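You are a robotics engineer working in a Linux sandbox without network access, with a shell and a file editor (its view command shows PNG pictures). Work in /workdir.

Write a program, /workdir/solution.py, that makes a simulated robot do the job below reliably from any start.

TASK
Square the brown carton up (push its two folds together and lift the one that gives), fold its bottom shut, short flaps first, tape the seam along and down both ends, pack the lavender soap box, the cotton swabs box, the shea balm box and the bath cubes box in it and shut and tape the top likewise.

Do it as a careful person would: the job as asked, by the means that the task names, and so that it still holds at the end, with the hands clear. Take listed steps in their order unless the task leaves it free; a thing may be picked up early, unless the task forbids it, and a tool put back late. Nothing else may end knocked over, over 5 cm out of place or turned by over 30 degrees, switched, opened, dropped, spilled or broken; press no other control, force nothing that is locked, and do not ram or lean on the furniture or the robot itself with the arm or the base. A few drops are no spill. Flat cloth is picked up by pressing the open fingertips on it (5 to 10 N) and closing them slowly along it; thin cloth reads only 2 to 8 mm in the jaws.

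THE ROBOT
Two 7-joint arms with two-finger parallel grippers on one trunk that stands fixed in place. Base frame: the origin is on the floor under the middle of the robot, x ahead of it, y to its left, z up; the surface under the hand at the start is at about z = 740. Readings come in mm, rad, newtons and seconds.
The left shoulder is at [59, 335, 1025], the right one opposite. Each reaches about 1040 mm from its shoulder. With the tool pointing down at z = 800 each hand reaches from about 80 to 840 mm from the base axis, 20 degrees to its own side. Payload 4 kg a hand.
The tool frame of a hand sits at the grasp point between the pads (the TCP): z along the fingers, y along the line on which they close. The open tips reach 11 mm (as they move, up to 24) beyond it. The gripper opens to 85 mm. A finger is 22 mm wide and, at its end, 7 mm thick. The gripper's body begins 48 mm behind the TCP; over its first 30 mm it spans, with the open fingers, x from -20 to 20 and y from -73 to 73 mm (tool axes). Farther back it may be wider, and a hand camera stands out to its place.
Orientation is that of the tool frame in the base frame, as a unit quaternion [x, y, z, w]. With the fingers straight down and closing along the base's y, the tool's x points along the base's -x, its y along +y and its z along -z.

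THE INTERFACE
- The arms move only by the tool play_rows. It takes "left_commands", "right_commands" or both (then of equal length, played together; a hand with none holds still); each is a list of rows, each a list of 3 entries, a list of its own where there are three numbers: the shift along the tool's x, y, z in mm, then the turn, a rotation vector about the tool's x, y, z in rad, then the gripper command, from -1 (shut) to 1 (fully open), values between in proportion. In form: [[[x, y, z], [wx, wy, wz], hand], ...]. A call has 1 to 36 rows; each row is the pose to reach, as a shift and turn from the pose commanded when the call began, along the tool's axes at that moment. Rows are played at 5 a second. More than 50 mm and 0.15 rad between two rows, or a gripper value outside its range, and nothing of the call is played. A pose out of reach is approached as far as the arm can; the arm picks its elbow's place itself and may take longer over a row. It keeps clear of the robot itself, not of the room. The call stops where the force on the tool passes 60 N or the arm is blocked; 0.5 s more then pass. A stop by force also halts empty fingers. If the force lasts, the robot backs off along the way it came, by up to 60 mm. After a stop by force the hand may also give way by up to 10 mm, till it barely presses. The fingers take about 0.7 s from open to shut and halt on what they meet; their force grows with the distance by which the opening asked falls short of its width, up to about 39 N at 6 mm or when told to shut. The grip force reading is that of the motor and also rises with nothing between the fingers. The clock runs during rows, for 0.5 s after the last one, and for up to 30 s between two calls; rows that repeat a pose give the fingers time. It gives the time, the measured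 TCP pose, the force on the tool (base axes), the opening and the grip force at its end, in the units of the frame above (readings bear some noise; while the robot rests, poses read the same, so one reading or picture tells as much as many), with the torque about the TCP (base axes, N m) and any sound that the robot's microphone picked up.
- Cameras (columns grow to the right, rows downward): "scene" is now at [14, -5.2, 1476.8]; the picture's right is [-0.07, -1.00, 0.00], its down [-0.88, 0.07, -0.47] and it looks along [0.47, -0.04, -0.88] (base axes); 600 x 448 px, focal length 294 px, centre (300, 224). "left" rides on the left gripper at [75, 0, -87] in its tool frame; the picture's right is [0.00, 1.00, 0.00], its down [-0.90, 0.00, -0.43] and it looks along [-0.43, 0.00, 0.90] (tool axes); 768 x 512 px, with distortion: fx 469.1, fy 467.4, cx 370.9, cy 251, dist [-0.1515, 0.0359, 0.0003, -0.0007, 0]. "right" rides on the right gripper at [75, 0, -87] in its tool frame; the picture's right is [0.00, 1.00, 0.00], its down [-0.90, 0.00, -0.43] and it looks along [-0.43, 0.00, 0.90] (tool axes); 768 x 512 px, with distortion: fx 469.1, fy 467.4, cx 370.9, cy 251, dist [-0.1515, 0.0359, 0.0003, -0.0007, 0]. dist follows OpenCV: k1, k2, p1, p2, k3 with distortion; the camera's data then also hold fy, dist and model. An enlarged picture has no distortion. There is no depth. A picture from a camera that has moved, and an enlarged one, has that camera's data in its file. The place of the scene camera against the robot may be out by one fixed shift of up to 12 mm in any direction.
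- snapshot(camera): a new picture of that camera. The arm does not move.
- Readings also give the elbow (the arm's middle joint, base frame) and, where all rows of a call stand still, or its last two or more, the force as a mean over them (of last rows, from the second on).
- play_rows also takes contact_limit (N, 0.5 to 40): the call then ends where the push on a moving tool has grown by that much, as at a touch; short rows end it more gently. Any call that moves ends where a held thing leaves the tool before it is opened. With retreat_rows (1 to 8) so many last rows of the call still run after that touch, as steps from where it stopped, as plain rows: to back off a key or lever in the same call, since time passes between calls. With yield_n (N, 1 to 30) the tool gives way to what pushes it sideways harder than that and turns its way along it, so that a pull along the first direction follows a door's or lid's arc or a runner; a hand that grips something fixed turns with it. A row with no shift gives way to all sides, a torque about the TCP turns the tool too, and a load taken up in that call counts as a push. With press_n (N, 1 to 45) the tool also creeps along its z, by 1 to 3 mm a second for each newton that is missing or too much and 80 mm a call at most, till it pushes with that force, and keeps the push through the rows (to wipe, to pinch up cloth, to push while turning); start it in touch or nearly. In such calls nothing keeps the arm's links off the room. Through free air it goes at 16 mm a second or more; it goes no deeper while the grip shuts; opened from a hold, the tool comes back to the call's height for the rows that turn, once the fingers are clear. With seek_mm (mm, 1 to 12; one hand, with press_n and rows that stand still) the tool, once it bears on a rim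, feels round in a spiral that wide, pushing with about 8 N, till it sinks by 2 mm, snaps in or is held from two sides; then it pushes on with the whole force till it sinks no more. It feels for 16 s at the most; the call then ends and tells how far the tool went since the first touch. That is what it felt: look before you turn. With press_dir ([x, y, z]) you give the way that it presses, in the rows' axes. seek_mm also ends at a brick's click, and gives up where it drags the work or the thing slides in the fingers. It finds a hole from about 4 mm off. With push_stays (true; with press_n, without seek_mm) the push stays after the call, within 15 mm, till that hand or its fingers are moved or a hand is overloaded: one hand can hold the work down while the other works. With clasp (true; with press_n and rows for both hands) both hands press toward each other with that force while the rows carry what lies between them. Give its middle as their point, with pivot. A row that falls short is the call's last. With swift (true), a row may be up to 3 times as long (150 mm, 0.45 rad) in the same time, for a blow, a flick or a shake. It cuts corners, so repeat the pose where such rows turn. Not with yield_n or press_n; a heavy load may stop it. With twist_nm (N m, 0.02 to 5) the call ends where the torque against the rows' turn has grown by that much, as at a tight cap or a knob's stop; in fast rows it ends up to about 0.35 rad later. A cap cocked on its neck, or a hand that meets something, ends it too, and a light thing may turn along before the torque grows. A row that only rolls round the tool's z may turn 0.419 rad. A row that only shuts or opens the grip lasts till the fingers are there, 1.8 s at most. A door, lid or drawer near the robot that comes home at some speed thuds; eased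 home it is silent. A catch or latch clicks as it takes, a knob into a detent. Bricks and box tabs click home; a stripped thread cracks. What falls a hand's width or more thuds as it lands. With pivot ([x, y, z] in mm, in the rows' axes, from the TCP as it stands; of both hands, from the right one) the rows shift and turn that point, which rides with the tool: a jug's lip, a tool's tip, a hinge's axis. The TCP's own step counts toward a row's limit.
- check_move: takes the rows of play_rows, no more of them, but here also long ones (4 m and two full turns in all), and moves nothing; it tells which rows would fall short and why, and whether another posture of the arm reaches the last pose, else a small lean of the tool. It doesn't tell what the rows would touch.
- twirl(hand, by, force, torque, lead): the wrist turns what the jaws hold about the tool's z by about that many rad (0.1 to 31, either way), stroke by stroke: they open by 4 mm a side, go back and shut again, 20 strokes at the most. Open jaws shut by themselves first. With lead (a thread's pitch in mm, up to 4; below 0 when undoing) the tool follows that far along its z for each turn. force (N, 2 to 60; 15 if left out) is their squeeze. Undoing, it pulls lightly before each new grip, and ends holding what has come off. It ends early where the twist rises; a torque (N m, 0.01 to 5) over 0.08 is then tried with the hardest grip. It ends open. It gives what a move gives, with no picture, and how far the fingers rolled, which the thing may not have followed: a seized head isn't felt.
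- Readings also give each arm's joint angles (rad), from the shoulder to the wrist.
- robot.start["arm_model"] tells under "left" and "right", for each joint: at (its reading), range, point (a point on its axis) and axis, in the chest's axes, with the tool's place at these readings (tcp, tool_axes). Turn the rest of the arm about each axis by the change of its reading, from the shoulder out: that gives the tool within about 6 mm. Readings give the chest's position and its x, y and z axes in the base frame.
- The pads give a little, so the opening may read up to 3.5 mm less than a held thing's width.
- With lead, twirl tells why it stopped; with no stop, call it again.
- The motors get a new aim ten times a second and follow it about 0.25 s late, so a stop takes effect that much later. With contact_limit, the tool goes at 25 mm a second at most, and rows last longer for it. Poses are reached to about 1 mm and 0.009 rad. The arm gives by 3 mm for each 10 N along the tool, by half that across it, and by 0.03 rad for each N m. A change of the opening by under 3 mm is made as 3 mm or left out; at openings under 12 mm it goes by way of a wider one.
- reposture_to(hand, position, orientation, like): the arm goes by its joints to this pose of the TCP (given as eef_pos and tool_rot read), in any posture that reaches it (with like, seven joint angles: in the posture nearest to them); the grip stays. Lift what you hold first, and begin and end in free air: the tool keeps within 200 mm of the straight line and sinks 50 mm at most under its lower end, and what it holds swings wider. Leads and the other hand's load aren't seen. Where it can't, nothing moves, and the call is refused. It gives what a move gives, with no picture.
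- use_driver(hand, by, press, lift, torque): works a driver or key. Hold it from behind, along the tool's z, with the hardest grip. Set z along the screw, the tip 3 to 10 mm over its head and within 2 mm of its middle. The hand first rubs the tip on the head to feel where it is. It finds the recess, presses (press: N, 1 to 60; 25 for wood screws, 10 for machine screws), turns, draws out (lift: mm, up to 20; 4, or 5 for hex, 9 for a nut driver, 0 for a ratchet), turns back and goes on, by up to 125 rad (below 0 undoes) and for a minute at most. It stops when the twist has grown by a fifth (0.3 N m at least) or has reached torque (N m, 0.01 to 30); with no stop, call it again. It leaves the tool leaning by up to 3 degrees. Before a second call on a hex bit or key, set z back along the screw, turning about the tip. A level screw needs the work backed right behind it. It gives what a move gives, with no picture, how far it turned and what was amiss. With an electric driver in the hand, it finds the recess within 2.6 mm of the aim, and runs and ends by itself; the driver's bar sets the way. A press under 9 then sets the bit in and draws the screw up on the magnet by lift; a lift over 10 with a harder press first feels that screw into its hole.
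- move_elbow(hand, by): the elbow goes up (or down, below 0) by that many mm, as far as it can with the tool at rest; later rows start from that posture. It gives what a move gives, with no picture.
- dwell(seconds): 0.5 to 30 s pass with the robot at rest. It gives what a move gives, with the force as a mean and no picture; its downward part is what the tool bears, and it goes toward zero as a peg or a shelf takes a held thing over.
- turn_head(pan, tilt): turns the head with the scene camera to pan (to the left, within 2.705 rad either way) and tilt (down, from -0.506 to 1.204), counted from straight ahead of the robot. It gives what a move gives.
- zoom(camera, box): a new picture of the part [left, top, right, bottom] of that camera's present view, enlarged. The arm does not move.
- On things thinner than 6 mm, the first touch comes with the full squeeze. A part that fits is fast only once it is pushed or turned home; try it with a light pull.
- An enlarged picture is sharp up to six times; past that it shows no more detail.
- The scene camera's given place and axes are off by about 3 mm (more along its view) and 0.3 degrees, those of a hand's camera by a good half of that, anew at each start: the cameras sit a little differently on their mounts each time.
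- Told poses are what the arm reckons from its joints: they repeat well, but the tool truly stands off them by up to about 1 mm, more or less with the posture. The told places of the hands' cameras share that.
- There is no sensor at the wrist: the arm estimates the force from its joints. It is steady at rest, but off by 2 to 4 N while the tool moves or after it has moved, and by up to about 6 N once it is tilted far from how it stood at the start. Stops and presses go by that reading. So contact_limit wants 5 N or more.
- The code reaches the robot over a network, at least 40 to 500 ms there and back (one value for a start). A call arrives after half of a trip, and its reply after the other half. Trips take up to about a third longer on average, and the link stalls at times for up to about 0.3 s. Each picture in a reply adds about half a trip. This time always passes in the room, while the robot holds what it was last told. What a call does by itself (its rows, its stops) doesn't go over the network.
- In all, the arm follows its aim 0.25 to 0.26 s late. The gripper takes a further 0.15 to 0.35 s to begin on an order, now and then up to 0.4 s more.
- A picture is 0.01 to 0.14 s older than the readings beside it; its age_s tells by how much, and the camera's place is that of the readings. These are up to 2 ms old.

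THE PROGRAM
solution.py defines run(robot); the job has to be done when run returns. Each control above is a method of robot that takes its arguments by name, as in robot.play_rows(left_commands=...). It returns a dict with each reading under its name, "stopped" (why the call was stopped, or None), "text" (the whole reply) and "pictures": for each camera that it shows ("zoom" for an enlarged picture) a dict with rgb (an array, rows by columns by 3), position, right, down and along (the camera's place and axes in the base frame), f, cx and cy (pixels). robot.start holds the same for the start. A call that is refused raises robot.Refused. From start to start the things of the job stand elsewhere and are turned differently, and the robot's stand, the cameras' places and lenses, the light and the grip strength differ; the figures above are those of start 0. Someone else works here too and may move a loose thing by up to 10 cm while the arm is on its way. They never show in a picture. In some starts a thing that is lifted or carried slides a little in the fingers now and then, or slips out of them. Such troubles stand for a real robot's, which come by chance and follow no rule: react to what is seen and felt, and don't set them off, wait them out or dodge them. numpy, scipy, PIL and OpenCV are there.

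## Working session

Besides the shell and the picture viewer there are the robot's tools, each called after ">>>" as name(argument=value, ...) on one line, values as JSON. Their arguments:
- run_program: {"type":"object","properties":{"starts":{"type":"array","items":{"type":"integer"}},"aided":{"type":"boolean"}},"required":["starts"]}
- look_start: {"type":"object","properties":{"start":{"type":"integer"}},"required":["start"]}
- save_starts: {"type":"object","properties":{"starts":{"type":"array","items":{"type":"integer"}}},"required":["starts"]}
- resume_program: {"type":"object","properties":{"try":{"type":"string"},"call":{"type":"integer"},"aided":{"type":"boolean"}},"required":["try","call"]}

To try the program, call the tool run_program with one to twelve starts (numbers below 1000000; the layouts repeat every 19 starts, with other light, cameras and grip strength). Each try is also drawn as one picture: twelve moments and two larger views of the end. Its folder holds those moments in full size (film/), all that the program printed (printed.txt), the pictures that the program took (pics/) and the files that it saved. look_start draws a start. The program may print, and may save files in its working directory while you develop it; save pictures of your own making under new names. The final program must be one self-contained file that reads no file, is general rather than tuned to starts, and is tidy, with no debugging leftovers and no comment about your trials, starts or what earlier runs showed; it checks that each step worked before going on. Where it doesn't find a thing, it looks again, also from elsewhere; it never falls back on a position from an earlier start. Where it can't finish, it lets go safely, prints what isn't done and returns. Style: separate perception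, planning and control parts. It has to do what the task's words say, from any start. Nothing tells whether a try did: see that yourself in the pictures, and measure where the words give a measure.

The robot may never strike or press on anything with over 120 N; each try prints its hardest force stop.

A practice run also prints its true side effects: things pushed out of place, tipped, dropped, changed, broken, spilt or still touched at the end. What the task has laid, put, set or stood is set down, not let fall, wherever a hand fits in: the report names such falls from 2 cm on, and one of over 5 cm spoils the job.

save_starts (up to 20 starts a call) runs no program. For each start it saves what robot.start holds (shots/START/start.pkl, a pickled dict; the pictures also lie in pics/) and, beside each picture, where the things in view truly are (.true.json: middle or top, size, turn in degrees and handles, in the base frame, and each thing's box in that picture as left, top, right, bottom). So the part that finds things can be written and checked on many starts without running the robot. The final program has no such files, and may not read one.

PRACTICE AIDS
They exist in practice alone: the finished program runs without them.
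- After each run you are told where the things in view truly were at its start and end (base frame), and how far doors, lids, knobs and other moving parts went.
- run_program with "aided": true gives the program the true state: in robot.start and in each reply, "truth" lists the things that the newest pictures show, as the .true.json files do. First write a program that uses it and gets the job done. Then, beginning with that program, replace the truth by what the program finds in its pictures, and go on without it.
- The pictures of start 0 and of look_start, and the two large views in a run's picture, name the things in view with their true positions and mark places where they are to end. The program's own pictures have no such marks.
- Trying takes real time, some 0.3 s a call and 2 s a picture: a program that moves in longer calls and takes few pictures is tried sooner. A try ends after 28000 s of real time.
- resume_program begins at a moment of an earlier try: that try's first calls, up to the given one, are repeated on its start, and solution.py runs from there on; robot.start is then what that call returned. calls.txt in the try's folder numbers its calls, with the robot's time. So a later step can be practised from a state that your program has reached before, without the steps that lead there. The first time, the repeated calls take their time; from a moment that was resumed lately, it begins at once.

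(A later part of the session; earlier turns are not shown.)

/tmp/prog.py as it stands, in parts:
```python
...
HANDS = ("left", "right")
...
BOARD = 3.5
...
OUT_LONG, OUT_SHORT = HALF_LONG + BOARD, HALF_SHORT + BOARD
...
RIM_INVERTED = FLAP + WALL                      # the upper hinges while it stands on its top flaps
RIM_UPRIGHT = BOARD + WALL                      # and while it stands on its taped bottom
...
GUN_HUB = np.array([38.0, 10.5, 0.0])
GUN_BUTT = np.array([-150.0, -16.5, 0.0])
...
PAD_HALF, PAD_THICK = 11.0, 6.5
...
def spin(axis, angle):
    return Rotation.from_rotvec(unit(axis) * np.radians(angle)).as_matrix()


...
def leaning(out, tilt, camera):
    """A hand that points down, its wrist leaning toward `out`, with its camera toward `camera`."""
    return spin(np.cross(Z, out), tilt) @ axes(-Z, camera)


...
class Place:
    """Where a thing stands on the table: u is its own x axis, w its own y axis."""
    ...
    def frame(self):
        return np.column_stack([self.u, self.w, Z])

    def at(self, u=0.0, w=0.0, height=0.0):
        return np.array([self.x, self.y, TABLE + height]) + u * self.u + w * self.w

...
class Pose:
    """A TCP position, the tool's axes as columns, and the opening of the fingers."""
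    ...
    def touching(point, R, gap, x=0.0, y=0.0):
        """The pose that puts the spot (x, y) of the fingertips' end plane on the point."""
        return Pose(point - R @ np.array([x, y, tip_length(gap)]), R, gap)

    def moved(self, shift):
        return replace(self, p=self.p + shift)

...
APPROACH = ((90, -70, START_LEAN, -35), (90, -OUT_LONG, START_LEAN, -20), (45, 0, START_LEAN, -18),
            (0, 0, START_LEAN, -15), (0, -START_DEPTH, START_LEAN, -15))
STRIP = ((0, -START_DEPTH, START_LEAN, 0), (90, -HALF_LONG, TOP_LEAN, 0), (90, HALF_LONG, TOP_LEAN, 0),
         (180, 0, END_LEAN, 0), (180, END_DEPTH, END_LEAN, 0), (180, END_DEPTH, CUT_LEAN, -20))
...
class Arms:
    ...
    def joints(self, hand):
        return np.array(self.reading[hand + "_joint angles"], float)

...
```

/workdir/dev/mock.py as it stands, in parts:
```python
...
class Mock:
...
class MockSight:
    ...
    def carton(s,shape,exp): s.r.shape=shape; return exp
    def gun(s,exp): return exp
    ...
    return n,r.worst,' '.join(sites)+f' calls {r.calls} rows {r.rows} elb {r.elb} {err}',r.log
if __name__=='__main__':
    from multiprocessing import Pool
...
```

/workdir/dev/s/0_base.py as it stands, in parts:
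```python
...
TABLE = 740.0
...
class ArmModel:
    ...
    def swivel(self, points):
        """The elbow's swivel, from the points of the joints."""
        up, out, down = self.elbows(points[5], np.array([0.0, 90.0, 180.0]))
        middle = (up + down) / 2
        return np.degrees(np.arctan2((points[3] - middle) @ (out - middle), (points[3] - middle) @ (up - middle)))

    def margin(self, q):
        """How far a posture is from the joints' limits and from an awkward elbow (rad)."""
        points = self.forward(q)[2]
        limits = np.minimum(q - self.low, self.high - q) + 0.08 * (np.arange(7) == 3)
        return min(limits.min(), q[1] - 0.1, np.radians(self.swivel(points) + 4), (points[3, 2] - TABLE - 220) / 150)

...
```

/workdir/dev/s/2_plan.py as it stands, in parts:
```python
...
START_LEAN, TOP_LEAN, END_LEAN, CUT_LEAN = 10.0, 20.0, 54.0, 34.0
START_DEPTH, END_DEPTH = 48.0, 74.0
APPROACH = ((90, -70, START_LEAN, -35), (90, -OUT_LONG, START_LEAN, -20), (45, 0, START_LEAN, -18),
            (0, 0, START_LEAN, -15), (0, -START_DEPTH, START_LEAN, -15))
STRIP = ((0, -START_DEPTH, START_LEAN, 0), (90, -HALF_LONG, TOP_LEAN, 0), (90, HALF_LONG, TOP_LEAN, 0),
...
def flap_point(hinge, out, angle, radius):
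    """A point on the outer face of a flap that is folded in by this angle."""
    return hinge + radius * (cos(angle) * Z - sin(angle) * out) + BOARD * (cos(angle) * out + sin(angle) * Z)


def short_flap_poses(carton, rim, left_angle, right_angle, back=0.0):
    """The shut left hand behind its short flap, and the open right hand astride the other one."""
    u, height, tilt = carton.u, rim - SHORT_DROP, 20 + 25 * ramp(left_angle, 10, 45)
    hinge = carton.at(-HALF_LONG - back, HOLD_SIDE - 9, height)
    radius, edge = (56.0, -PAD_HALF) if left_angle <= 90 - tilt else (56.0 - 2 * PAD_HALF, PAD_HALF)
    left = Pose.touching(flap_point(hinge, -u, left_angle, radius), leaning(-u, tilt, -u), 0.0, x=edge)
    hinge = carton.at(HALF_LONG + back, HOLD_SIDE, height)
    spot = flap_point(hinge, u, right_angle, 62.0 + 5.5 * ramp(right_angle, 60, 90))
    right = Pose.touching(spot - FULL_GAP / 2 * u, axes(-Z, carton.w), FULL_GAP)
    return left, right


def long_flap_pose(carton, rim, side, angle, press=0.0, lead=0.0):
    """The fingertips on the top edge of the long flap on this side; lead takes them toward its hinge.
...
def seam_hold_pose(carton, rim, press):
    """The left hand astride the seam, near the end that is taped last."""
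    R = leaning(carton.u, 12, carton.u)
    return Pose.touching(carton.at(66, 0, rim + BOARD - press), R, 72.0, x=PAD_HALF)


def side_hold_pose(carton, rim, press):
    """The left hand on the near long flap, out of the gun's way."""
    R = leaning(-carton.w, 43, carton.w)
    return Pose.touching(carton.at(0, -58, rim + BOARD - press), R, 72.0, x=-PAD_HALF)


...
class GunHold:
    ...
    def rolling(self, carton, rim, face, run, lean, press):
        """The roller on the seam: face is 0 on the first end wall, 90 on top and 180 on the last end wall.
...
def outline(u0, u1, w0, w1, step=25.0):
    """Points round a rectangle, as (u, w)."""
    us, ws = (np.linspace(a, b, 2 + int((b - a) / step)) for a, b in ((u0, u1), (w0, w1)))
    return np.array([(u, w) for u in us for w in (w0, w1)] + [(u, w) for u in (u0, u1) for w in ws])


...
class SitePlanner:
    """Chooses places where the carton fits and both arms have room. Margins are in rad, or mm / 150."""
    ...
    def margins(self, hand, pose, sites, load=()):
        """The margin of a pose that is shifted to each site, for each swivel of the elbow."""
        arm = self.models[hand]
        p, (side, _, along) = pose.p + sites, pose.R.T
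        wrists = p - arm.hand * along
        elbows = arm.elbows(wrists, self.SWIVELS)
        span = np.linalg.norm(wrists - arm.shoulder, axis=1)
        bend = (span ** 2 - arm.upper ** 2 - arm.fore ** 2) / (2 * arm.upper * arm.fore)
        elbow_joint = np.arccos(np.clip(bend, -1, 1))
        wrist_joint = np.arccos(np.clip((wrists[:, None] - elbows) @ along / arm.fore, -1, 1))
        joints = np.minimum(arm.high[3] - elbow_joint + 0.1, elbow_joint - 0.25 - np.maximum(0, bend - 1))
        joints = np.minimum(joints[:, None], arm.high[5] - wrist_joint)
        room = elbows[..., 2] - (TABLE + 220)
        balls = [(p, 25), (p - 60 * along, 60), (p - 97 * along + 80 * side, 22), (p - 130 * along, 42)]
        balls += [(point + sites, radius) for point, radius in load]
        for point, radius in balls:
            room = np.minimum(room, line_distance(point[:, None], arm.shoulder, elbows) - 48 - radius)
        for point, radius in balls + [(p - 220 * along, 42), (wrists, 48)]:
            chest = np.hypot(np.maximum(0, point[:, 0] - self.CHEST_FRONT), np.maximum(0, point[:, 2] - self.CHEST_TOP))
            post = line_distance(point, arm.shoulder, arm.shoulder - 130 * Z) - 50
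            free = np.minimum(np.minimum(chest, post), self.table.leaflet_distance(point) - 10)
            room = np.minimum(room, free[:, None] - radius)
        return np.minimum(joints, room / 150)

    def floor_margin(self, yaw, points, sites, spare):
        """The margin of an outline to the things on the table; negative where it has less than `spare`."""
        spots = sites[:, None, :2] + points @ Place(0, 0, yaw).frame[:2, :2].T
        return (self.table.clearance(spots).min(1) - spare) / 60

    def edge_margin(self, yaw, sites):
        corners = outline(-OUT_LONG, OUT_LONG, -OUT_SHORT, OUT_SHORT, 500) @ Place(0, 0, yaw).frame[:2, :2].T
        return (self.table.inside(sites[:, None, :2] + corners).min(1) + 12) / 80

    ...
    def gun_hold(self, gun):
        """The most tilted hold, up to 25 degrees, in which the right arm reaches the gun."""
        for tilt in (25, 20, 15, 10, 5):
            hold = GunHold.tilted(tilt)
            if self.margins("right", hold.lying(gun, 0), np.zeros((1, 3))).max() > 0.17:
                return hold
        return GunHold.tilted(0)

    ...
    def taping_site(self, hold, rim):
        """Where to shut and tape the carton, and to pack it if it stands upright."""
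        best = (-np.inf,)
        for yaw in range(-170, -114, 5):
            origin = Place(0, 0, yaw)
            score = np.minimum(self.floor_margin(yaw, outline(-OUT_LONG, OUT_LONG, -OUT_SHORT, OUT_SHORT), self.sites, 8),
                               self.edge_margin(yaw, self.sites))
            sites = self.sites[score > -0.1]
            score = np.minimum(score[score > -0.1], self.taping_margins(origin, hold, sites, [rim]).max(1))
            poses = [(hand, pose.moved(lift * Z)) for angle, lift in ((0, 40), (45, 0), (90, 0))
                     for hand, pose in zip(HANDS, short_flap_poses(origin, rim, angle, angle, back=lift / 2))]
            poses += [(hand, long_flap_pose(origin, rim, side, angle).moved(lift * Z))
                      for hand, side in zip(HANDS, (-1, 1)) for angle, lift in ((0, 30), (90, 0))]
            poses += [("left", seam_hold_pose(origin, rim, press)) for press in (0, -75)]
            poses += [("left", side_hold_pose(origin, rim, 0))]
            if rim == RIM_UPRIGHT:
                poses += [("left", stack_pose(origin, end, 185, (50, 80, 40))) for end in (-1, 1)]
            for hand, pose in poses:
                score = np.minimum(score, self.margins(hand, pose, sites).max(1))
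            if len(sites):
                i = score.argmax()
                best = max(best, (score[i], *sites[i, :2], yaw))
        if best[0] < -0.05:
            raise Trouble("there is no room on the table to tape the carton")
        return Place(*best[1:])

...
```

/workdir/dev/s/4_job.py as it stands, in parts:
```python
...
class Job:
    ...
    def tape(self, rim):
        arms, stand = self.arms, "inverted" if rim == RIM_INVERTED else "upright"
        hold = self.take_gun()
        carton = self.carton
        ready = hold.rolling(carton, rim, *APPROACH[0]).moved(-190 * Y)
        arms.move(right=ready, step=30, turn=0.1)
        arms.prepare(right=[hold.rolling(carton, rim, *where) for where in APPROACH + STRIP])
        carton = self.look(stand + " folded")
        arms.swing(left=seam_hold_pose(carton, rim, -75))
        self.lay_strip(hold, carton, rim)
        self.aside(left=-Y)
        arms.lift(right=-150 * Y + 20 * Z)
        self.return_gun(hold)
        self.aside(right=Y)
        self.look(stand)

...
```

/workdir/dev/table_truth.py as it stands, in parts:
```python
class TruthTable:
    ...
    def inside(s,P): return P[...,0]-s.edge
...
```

```bash
cd /workdir; export OMP_NUM_THREADS=1 OPENBLAS_NUM_THREADS=1
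cat > dev/k.py <<'E'
import sys; sys.argv=['x']; exec(open('/workdir/dev/mock.py').read().split("if __name__")[0])
for n in (0,4,7,12,17):
  r=Mock(n); P=SitePlanner(r.M,r.table); h=P.gun_hold(Place(*r.L['gun'])); rim=RIM_INVERTED
  print('layout',n,'beta',round(np.degrees(np.arcsin(h.R[2,0]))))
  for yaw in (-135,-145,-155,-165,-175):
    o=Place(0,0,yaw); S=P.sites; C={}
    C['floor']=P.floor_margin(yaw, outline(-OUT_LONG, OUT_LONG, -OUT_SHORT, OUT_SHORT), S, 8); C['edge']=P.edge_margin(yaw,S)
    for wh in APPROACH+STRIP:
        pose=h.rolling(o,rim,*wh); m,f=h.gun(pose); C['gun%d,%d,%d'%wh[:3]]=P.margins('right',pose,S,((m+f@GUN_BUTT,20),(m+f@GUN_HUB,56)))[:,5:].max(1)
    for angle,lift in ((0,40),(45,0),(90,0)):
        for hand,pose in zip(HANDS,short_flap_poses(o,rim,angle,angle,back=lift/2)): C[f'short{hand[0]}{angle}']=P.margins(hand,pose.moved(lift*Z),S).max(1)
    for hand,side in zip(HANDS,(-1,1)):
        for angle,lift in ((0,30),(90,0)): C[f'long{hand[0]}{angle}']=P.margins(hand,long_flap_pose(o,rim,side,angle).moved(lift*Z),S).max(1)
    for press in (0,-75): C[f'seam{press}']=P.margins('left',seam_hold_pose(o,rim,press),S).max(1)
    C['side']=P.margins('left',side_hold_pose(o,rim,0),S).max(1)
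    M=np.array(list(C.values())); i=M.min(0).argmax(); k=np.argsort(M[:,i])[:4]
    print('  ',yaw,S[i,:2],*[f'{list(C)[j]}={M[j,i]:.2f}' for j in k])
E
python3 dev/k.py
```

```text
layout 0 beta 25
   -135 [ 460. -130.] edge=-0.08 shortl0=-0.08 gun45,0,10=-0.00 gun0,0,10=0.03
   -145 [460. -40.] shortl0=-0.15 edge=-0.11 floor=-0.01 shortl45=0.06
   -155 [440. -40.] edge=-0.34 shortl0=-0.32 shortl45=-0.30 shortl90=-0.06
   -165 [430. -40.] shortl45=-0.44 shortl0=-0.43 edge=-0.39 shortl90=-0.36
   -175 [410. -40.] shortl45=-0.51 edge=-0.51 gun180,74,54=-0.51 shortl0=-0.48
layout 4 beta 25
   -135 [ 400. -170.] gun180,74,54=0.23 gun45,0,10=0.26 shortl90=0.27 gun90,-113,10=0.27
   -145 [ 410. -130.] floor=-0.02 shortl0=0.00 gun180,74,54=0.03 shortl90=0.10
   -155 [ 370. -120.] gun180,74,54=-0.09 gun180,0,54=-0.02 floor=0.00 shortl0=0.03
   -165 [ 350. -100.] gun180,74,54=-0.28 shortl0=-0.13 gun180,0,54=-0.13 gun180,74,34=-0.12
   -175 [ 320. -110.] gun180,74,54=-0.34 shortl0=-0.31 shortl45=-0.31 gun180,74,34=-0.28
layout 7 beta 10
   -135 [410. -80.] gun180,74,54=0.26 side=0.28 gun45,0,10=0.30 gun0,0,10=0.31
   -145 [410. -60.] side=0.24 gun180,74,54=0.24 shortl90=0.25 shortl45=0.25
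   -155 [390. -90.] shortl0=0.10 gun180,74,54=0.12 shortl45=0.13 gun180,0,54=0.14
   -165 [ 360. -100.] gun180,74,54=-0.15 gun180,0,54=-0.11 shortl0=-0.09 gun180,74,34=-0.07
   -175 [ 320. -130.] gun180,74,54=-0.34 shortl0=-0.33 shortl45=-0.32 gun180,74,34=-0.28
layout 12 beta 25
   -135 [ 410. -170.] floor=0.24 gun45,0,10=0.25 gun180,74,54=0.25 seam-75=0.26
   -145 [ 410. -130.] floor=-0.06 shortl0=-0.01 gun180,74,54=-0.00 shortl45=0.24
   -155 [ 360. -140.] floor=-0.25 gun180,74,54=-0.25 gun180,0,54=-0.15 shortl0=-0.04
   -165 [ 360. -120.] shortl0=-0.35 gun180,74,54=-0.34 shortl45=-0.32 floor=-0.29
   -175 [ 320. -110.] floor=-0.34 gun180,74,54=-0.32 shortl0=-0.31 shortl45=-0.31
layout 17 beta 25
   -135 [ 440. -190.] shortl0=-0.29 seam-75=-0.27 edge=-0.26 floor=-0.17
   -145 [ 430. -180.] shortl0=-0.44 edge=-0.41 shortl45=-0.34 floor=-0.33
   -155 [ 430. -150.] shortl0=-0.56 floor=-0.55 shortl45=-0.51 shortl90=-0.44
   -165 [ 410. -130.] floor=-0.61 shortl0=-0.59 shortl45=-0.58 edge=-0.56
   -175 [ 390. -120.] edge=-0.69 shortl45=-0.66 shortl0=-0.63 floor=-0.58
```

```bash
cd /workdir; export OMP_NUM_THREADS=1 OPENBLAS_NUM_THREADS=1
sed -i 's/for n in (0,4,7,12,17)/for n in (0,5,17,8,11,14)/; s/for yaw in (-135,-145,-155,-165,-175)/for yaw in (-115,-120,-125,-130,-135)/' dev/k.py; python3 dev/k.py
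```

```text
layout 0 beta 25
   -115 [ 430. -110.] gun45,0,10=-0.32 gun90,-113,10=-0.31 gun0,0,10=-0.29 edge=-0.25
   -120 [ 440. -130.] gun45,0,10=-0.28 gun0,0,10=-0.27 gun90,-113,10=-0.22 edge=-0.20
   -125 [ 440. -160.] edge=-0.26 gun45,0,10=-0.13 seam-75=-0.10 gun0,0,10=-0.09
   -130 [ 450. -160.] edge=-0.18 gun45,0,10=-0.08 gun0,0,10=-0.04 gun90,-113,10=-0.02
   -135 [ 460. -130.] edge=-0.08 shortl0=-0.08 gun45,0,10=-0.00 gun0,0,10=0.03
layout 5 beta 25
   -115 [ 430. -110.] gun45,0,10=-0.32 gun90,-113,10=-0.32 gun0,0,10=-0.30 edge=-0.21
   -120 [ 430. -160.] edge=-0.28 seam-75=-0.26 gun45,0,10=-0.18 gun0,0,10=-0.14
   -125 [ 440. -160.] edge=-0.22 gun45,0,10=-0.14 gun0,0,10=-0.10 seam-75=-0.10
   -130 [ 450. -160.] edge=-0.14 gun45,0,10=-0.09 gun0,0,10=-0.05 gun90,-113,10=-0.03
   -135 [ 460. -120.] edge=-0.05 gun45,0,10=-0.01 gun0,0,10=0.02 shortl0=0.04
layout 17 beta 25
   -115 [ 420. -160.] edge=-0.30 seam-75=-0.28 floor=-0.21 gun45,0,10=-0.17
   -120 [ 430. -160.] seam-75=-0.26 floor=-0.25 edge=-0.25 gun45,0,10=-0.14
   -125 [ 440. -170.] floor=-0.28 seam-75=-0.28 edge=-0.18 gun45,0,10=-0.10
   -130 [ 440. -180.] seam-75=-0.28 floor=-0.24 edge=-0.23 gun45,0,10=0.01
   -135 [ 440. -190.] shortl0=-0.29 seam-75=-0.27 edge=-0.26 floor=-0.17
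layout 8 beta 25
   -115 [ 320. -190.] seam-75=-0.03 gun180,0,54=0.02 floor=0.07 gun90,110,20=0.12
   -120 [ 330. -190.] floor=0.05 seam-75=0.06 gun180,0,54=0.09 gun180,74,54=0.15
   -125 [ 350. -190.] seam-75=0.09 floor=0.09 gun180,74,54=0.14 gun180,0,54=0.17
   -130 [ 370. -190.] seam-75=0.13 gun180,74,54=0.14 floor=0.14 gun180,0,54=0.25
   -135 [ 390. -190.] gun180,74,54=0.16 seam-75=0.16 floor=0.20 gun45,0,10=0.29
layout 11 beta 25
   -115 [ 370. -120.] gun45,0,10=0.07 gun90,-113,10=0.09 floor=0.09 gun0,0,10=0.10
   -120 [ 380. -130.] gun45,0,10=0.11 gun90,-113,10=0.13 gun0,0,10=0.14 gun90,-70,10=0.15
   -125 [ 380. -170.] edge=0.16 gun45,0,10=0.17 gun90,-113,10=0.18 seam-75=0.19
   -130 [ 390. -140.] edge=0.24 gun45,0,10=0.24 floor=0.25 gun180,74,54=0.25
   -135 [ 410. -170.] gun45,0,10=0.23 gun90,-113,10=0.24 gun0,0,10=0.25 seam-75=0.27
layout 14 beta 25
   -115 [ 400. -150.] gun45,0,10=-0.06 gun90,-113,10=-0.04 gun0,0,10=-0.03 edge=-0.03
   -120 [ 410. -130.] gun45,0,10=-0.02 gun90,-113,10=0.01 gun0,0,10=0.01 edge=0.03
   -125 [ 420. -120.] gun45,0,10=0.03 gun0,0,10=0.06 gun90,-113,10=0.06 edge=0.09
   -130 [ 430. -100.] gun45,0,10=0.09 gun0,0,10=0.12 gun90,-113,10=0.14 edge=0.17
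   -135 [440. -70.] gun45,0,10=0.17 gun0,0,10=0.19 gun90,-113,10=0.22 edge=0.27
```

```bash
cd /workdir; export OMP_NUM_THREADS=1 OPENBLAS_NUM_THREADS=1
python3 - <<'E'
p='dev/s/2_plan.py'; s=open(p).read()
s=s.replace('''APPROACH = ((90, -70, START_LEAN, -35), (90, -OUT_LONG, START_LEAN, -20), (45, 0, START_LEAN, -18),
            (0, 0, START_LEAN, -15), (0, -START_DEPTH, START_LEAN, -15))''','''APPROACH = ((90, -70, TOP_LEAN, -30), (90, -OUT_LONG, TOP_LEAN, -16), (45, 0, TOP_LEAN, -14),
            (0, 0, TOP_LEAN, -13), (0, -START_DEPTH, START_LEAN, -13))''')
s=s.replace('''    left = Pose.touching(flap_point(hinge, -u, left_angle, radius), leaning(-u, tilt, -u), 0.0, x=edge)
''','''    R = spin(u, 12) @ leaning(-u, tilt, -u)
    left = Pose.touching(flap_point(hinge, -u, left_angle, radius), R, 0.0, x=edge)
''')
s=s.replace('''    R = leaning(carton.u, 12, carton.u)
    return Pose.touching(carton.at(66, 0, rim + BOARD - press), R, 72.0, x=PAD_HALF)''','''    R = leaning(carton.u, 8, carton.u)
    return Pose.touching(carton.at(62, 0, rim + BOARD - press), R, 72.0, x=PAD_HALF)''')
s=s.replace("for press in (0, -75)]","for press in (0, -65)]")
s=s.replace('''        corners = outline(-OUT_LONG, OUT_LONG, -OUT_SHORT, OUT_SHORT, 500) @ Place(0, 0, yaw).frame[:2, :2].T
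        return (self.table.inside(sites[:, None, :2] + corners).min(1) + 12) / 80''','''        """How well the middle of each wall stands inside the table's edge."""
        walls = np.array([(-OUT_LONG, 0), (OUT_LONG, 0), (0, -OUT_SHORT), (0, OUT_SHORT)])
        return (self.table.inside(sites[:, None, :2] + walls @ Place(0, 0, yaw).frame[:2, :2].T).min(1) - 10) / 120''')
open(p,'w').write(s)
p='dev/s/4_job.py'; s=open(p).read()
s=s.replace("seam_hold_pose(carton, rim, -75)","seam_hold_pose(carton, rim, -65)")
open(p,'w').write(s)
E
python3 - <<'E'
import sys; sys.argv=['x']; exec(open('/workdir/dev/mock.py').read().split("if __name__")[0])
c=Place(0,0,-135); l,r=short_flap_poses(c,177,0,0); print(-l.R[:,2]@c.w)
for n in range(19):
    r=Mock(n); P=SitePlanner(r.M,r.table); h=P.gun_hold(Place(*r.L['gun']))
    try: print(n,round(np.degrees(np.arcsin(h.R[2,0]))),P.taping_site(h,RIM_INVERTED),P.taping_site(h,RIM_UPRIGHT))
    except Trouble as e: print(n,e)
E
```

```text
-0.1953730816365697
0 25 Place(x=np.float64(470.0), y=np.float64(-90.0), yaw=-140) Place(x=np.float64(480.0), y=np.float64(-100.0), yaw=-140)
1 20 Place(x=np.float64(440.0), y=np.float64(-130.0), yaw=-140) Place(x=np.float64(450.0), y=np.float64(-160.0), yaw=-140)
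2 25 Place(x=np.float64(460.0), y=np.float64(-90.0), yaw=-145) Place(x=np.float64(460.0), y=np.float64(-120.0), yaw=-140)
3 25 Place(x=np.float64(460.0), y=np.float64(-90.0), yaw=-145) Place(x=np.float64(460.0), y=np.float64(-120.0), yaw=-140)
4 25 Place(x=np.float64(400.0), y=np.float64(-160.0), yaw=-130) Place(x=np.float64(390.0), y=np.float64(-160.0), yaw=-125)
5 25 Place(x=np.float64(470.0), y=np.float64(-100.0), yaw=-140) Place(x=np.float64(480.0), y=np.float64(-100.0), yaw=-140)
6 25 Place(x=np.float64(460.0), y=np.float64(-80.0), yaw=-145) Place(x=np.float64(460.0), y=np.float64(-120.0), yaw=-140)
7 10 Place(x=np.float64(400.0), y=np.float64(-80.0), yaw=-130) Place(x=np.float64(330.0), y=np.float64(-190.0), yaw=-120)
8 25 Place(x=np.float64(460.0), y=np.float64(-170.0), yaw=-140) Place(x=np.float64(450.0), y=np.float64(-190.0), yaw=-140)
9 25 Place(x=np.float64(440.0), y=np.float64(-160.0), yaw=-140) Place(x=np.float64(460.0), y=np.float64(-150.0), yaw=-140)
10 20 Place(x=np.float64(450.0), y=np.float64(-70.0), yaw=-145) Place(x=np.float64(400.0), y=np.float64(-100.0), yaw=-125)
11 25 Place(x=np.float64(400.0), y=np.float64(-160.0), yaw=-130) Place(x=np.float64(410.0), y=np.float64(-170.0), yaw=-130)
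12 25 Place(x=np.float64(410.0), y=np.float64(-180.0), yaw=-135) Place(x=np.float64(410.0), y=np.float64(-190.0), yaw=-130)
13 25 Place(x=np.float64(440.0), y=np.float64(-150.0), yaw=-140) Place(x=np.float64(460.0), y=np.float64(-150.0), yaw=-140)
14 25 Place(x=np.float64(450.0), y=np.float64(-80.0), yaw=-140) Place(x=np.float64(460.0), y=np.float64(-120.0), yaw=-140)
15 25 Place(x=np.float64(450.0), y=np.float64(-90.0), yaw=-140) Place(x=np.float64(460.0), y=np.float64(-120.0), yaw=-140)
16 25 Place(x=np.float64(450.0), y=np.float64(-80.0), yaw=-140) Place(x=np.float64(460.0), y=np.float64(-120.0), yaw=-140)
17 25 Place(x=np.float64(420.0), y=np.float64(-180.0), yaw=-125) Place(x=np.float64(430.0), y=np.float64(-200.0), yaw=-125)
18 20 Place(x=np.float64(460.0), y=np.float64(-60.0), yaw=-145) Place(x=np.float64(460.0), y=np.float64(-110.0), yaw=-140)
```

```bash
cd /workdir; export OMP_NUM_THREADS=1 OPENBLAS_NUM_THREADS=1
python3 - <<'E'
p='dev/s/0_base.py'; s=open(p).read()
s=s.replace('''        return min(limits.min(), q[1] - 0.1, np.radians(self.swivel(points) + 4), (points[3, 2] - TABLE - 220) / 150)''','''        elbow = min(q[1] - 0.1, np.radians(self.swivel(points) + 4), (points[3, 2] - TABLE - 220) / 150)
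        return min(limits.min(), q[5] - 0.15, elbow)''')
s=s.replace("How far a posture is from the joints' limits and from an awkward elbow (rad).","How far a posture is from the joints' limits, a straight wrist and an awkward elbow (rad).")
open(p,'w').write(s)
p='dev/s/2_plan.py'; s=open(p).read()
s=s.replace('''        joints = np.minimum(joints[:, None], arm.high[5] - wrist_joint)
''','''        joints = np.minimum(joints[:, None], np.minimum(arm.high[5] - wrist_joint, wrist_joint - 0.15))
''')
open(p,'w').write(s)
E
time python3 dev/mock.py
```

```text
0 (500 -150 -90 p40) (470 -90 -140 p40) (480 -100 -140 p40) calls 225 rows 2053 elb 19 
1 (490 -140 -90 p40) (440 -130 -140 p40) (450 -160 -140 p40) calls 230 rows 2127 elb 20 
2 (450 -200 -96 p40) (460 -90 -145 p40) (460 -120 -140 p40) calls 223 rows 2070 elb 24 
3 (490 -140 -90 p40) (460 -90 -145 p40) (460 -120 -140 p40) calls 222 rows 2077 elb 22 
4 (370 -200 -96 p20) (400 -160 -130 p20) (390 -160 -125 p30) calls 236 rows 2106 elb 22 
5 (490 -170 -90 p40) (470 -100 -140 p40) (480 -100 -140 p40) calls 230 rows 2113 elb 16 
6 (470 -180 -90 p40) (460 -80 -145 p40) (460 -120 -140 p40) calls 222 rows 2102 elb 18 
7 (420 -120 -90 p20) (400 -80 -130 p20) (330 -190 -120 p20) calls 255 rows 2080 elb 33 
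8 (400 -280 -96 p40) (460 -170 -140 p40) (450 -190 -140 p40) calls 233 rows 2078 elb 18 
9 (480 -170 -90 p40) (440 -160 -140 p40) (460 -150 -140 p40) calls 227 rows 2081 elb 15 
10 (460 -110 -90 p30) (450 -70 -145 p30) (400 -100 -125 p30) calls 227 rows 2113 elb 21 
11 (450 -200 -96 p40) (400 -160 -130 p40) (410 -170 -130 p40) calls 231 rows 2070 elb 22 
12 (340 -200 -96 p20) (410 -180 -135 p20) (410 -190 -130 p40) calls 240 rows 2062 elb 23 
13 (480 -170 -90 p40) (440 -150 -140 p40) (460 -150 -140 p40) calls 226 rows 2057 elb 19 
14 (500 -100 -90 p40) (450 -80 -140 p40) (460 -120 -140 p40) calls 225 rows 2104 elb 18 
15 (480 -180 -90 p40) (450 -90 -140 p40) (460 -120 -140 p40) calls 223 rows 2092 elb 24 
16 (520 -70 -96 p40) (450 -80 -140 p40) (460 -120 -140 p40) calls 222 rows 2097 elb 19 
17 (480 -240 -96 p40) (420 -180 -125 p40) (430 -200 -125 p40) calls 229 rows 2117 elb 19 
18 (500 -70 -90 p40) (460 -60 -145 p40) (460 -110 -140 p40) calls 222 rows 2089 elb 12 
aside<bring_to_taping l j1 n=1 0@7 L796 lines 796
aside<fold_shut l REPOSTURE n=1 -1@7 L796 lines 796
aside<fold_shut l column n=1 0.99@7 L796 lines 796
aside<square_up l REACH n=2 -9.35@14 L796 lines 796
aside<square_up l j6 n=2 0@5 L796 lines 796
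aside<square_up l j7 n=1 0@4 L796 lines 796
aside<stand_inverted l j1 n=1 0@7 L796 lines 796
aside<survey l j1 n=1 0@7 L796 lines 796
aside<tape l column n=1 12.8@7 L796 lines 796
aside<tape r j6 n=1 0.000335@7 L796 lines 796
clasp<carry_shut r elbow in contact n=2 -1@8 L856 lines 856
clasp<quarter_turn l REACH n=1 -85.7@7 L859 lines 856 857 858 859
clasp<quarter_turn l elbow in contact n=19 -1@0 L856 lines 856 857 858 859
clasp<quarter_turn l j1 n=1 0@7 L856 lines 856 857 858 859
clasp<quarter_turn r elbow in contact n=5 -1@1 L856 lines 856 857 858 859
drag_open<bring_to_taping l j1 n=1 0@7 L898 lines 898 899 900 901 902 904
fold_long_flap<fold_shut l REACH n=1 -69.7@7 L949 lines 949
fold_long_flap<fold_shut l elbow in contact n=14 -1@0 L949 lines 945 949
fold_long_flap<fold_shut l j1 n=1 0@7 L944 lines 944 945 946 949
fold_long_flap<fold_shut l j6 n=4 0.0262@3 L944 lines 944
fold_short_flaps<fold_shut arms n=19 -12.2@3 L939 lines 937 939
fold_short_flaps<fold_shut l REACH n=8 -100@3 L939 lines 939
fold_short_flaps<fold_shut l elbow in contact n=1 -1@7 L939 lines 939
fold_short_flaps<fold_shut l j1 n=1 0@7 L937 lines 933 934 937 939
fold_short_flaps<fold_shut l j4 n=8 0@0 L939 lines 939
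fold_short_flaps<fold_shut l j6 n=2 0@6 L939 lines 939
fold_shut<fold_shut l REACH n=1 -69.2@7 L958 lines 958
fold_shut<fold_shut l column n=1 0.958@7 L960 lines 960
fold_shut<fold_shut l j1 n=1 0@7 L956 lines 956 958 960
lay_strip<tape arms n=6 -18.8@7 L997 lines 1000 1002 1003 995 996 997
lay_strip<tape l chest n=1 5.07@7 L1006 lines 1006 1007 1008 1010 1013 1016
lay_strip<tape l column n=1 -0.689@7 L1019 lines 1019
lay_strip<tape l elbow in contact n=1 -1@7 L1019 lines 1019
lay_strip<tape r REACH n=2 -56@17 L997 lines 997
lay_strip<tape r elbow in contact n=1 -1@7 L1008 lines 1008 1010 1017
lay_strip<tape r j6 n=10 0@4 L995 lines 1000 1008 1017 1018 1019 995
lay_strip<tape r own n=1 9.37@7 L1008 lines 1008
open_tube<square_up l REACH n=4 -84.3@7 L832 lines 827 828 832 836
open_tube<square_up l elbow in contact n=4 -1@4 L832 lines 832 836
open_tube<square_up l goods n=10 3.55@16 L832 lines 832 834
open_tube<square_up l j1 n=1 -0.000803@7 L832 lines 827 828 832 834 836
open_tube<square_up l j6 n=2 0@5 L836 lines 836 837 839 842
open_tube<square_up l j7 n=5 -0.0105@12 L832 lines 827 828 832 834 836 837
open_tube<square_up r elbow in contact n=2 -1@9 L827 lines 827 832
quarter_turn<stand_inverted l REACH n=1 -8.27@7 L870 lines 870
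quarter_turn<stand_inverted l j1 n=1 0@7 L870 lines 870 874 875 876
return_gun<tape r REACH n=9 -370@7 L984 lines 984
return_gun<tape r j3 n=1 0@7 L984 lines 984
return_gun<tape r j4 n=1 0@17 L984 lines 984
return_gun<tape r j6 n=11 0@4 L984 lines 984
slide_flat<square_up l REACH n=3 -278@7 L817 lines 814 816 817 818 819 820
slide_flat<square_up l REPOSTURE n=1 -1@3 L814 lines 814
slide_flat<square_up l elbow in contact n=6 -1@4 L818 lines 816 818 820
slide_flat<square_up l goods n=1 -27.9@7 L817 lines 816 817 818
slide_flat<square_up l j1 n=1 0@7 L814 lines 814 816 817 818 819 820
slide_flat<square_up l j7 n=3 0@5 L818 lines 818 819 820
slide_flat<square_up l tray n=1 -7.96@7 L818 lines 817 818
slide_flat<square_up r REPOSTURE n=3 -1@8 L814 lines 814
slide_flat<square_up r elbow in contact n=5 -1@1 L816 lines 816 817 818
slide_flat<square_up r j4 n=1 0.0478@2 L817 lines 817 818
tape<tape arms n=1 5.27@7 L1029 lines 1029
tape<tape r REACH n=9 -205@17 L1032 lines 1026 1032
tape<tape r carton upright folded n=3 -1.7@7 L1026 lines 1026
tape<tape r chest n=1 -10.1@7 L1032 lines 1032
tape<tape r j3 n=1 0@7 L1032 lines 1032
tape<tape r j6 n=12 0@1 L1032 lines 1026 1027 1029 1032
real	2m6.981s
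user	4m2.920s
sys	0m0.158s
```

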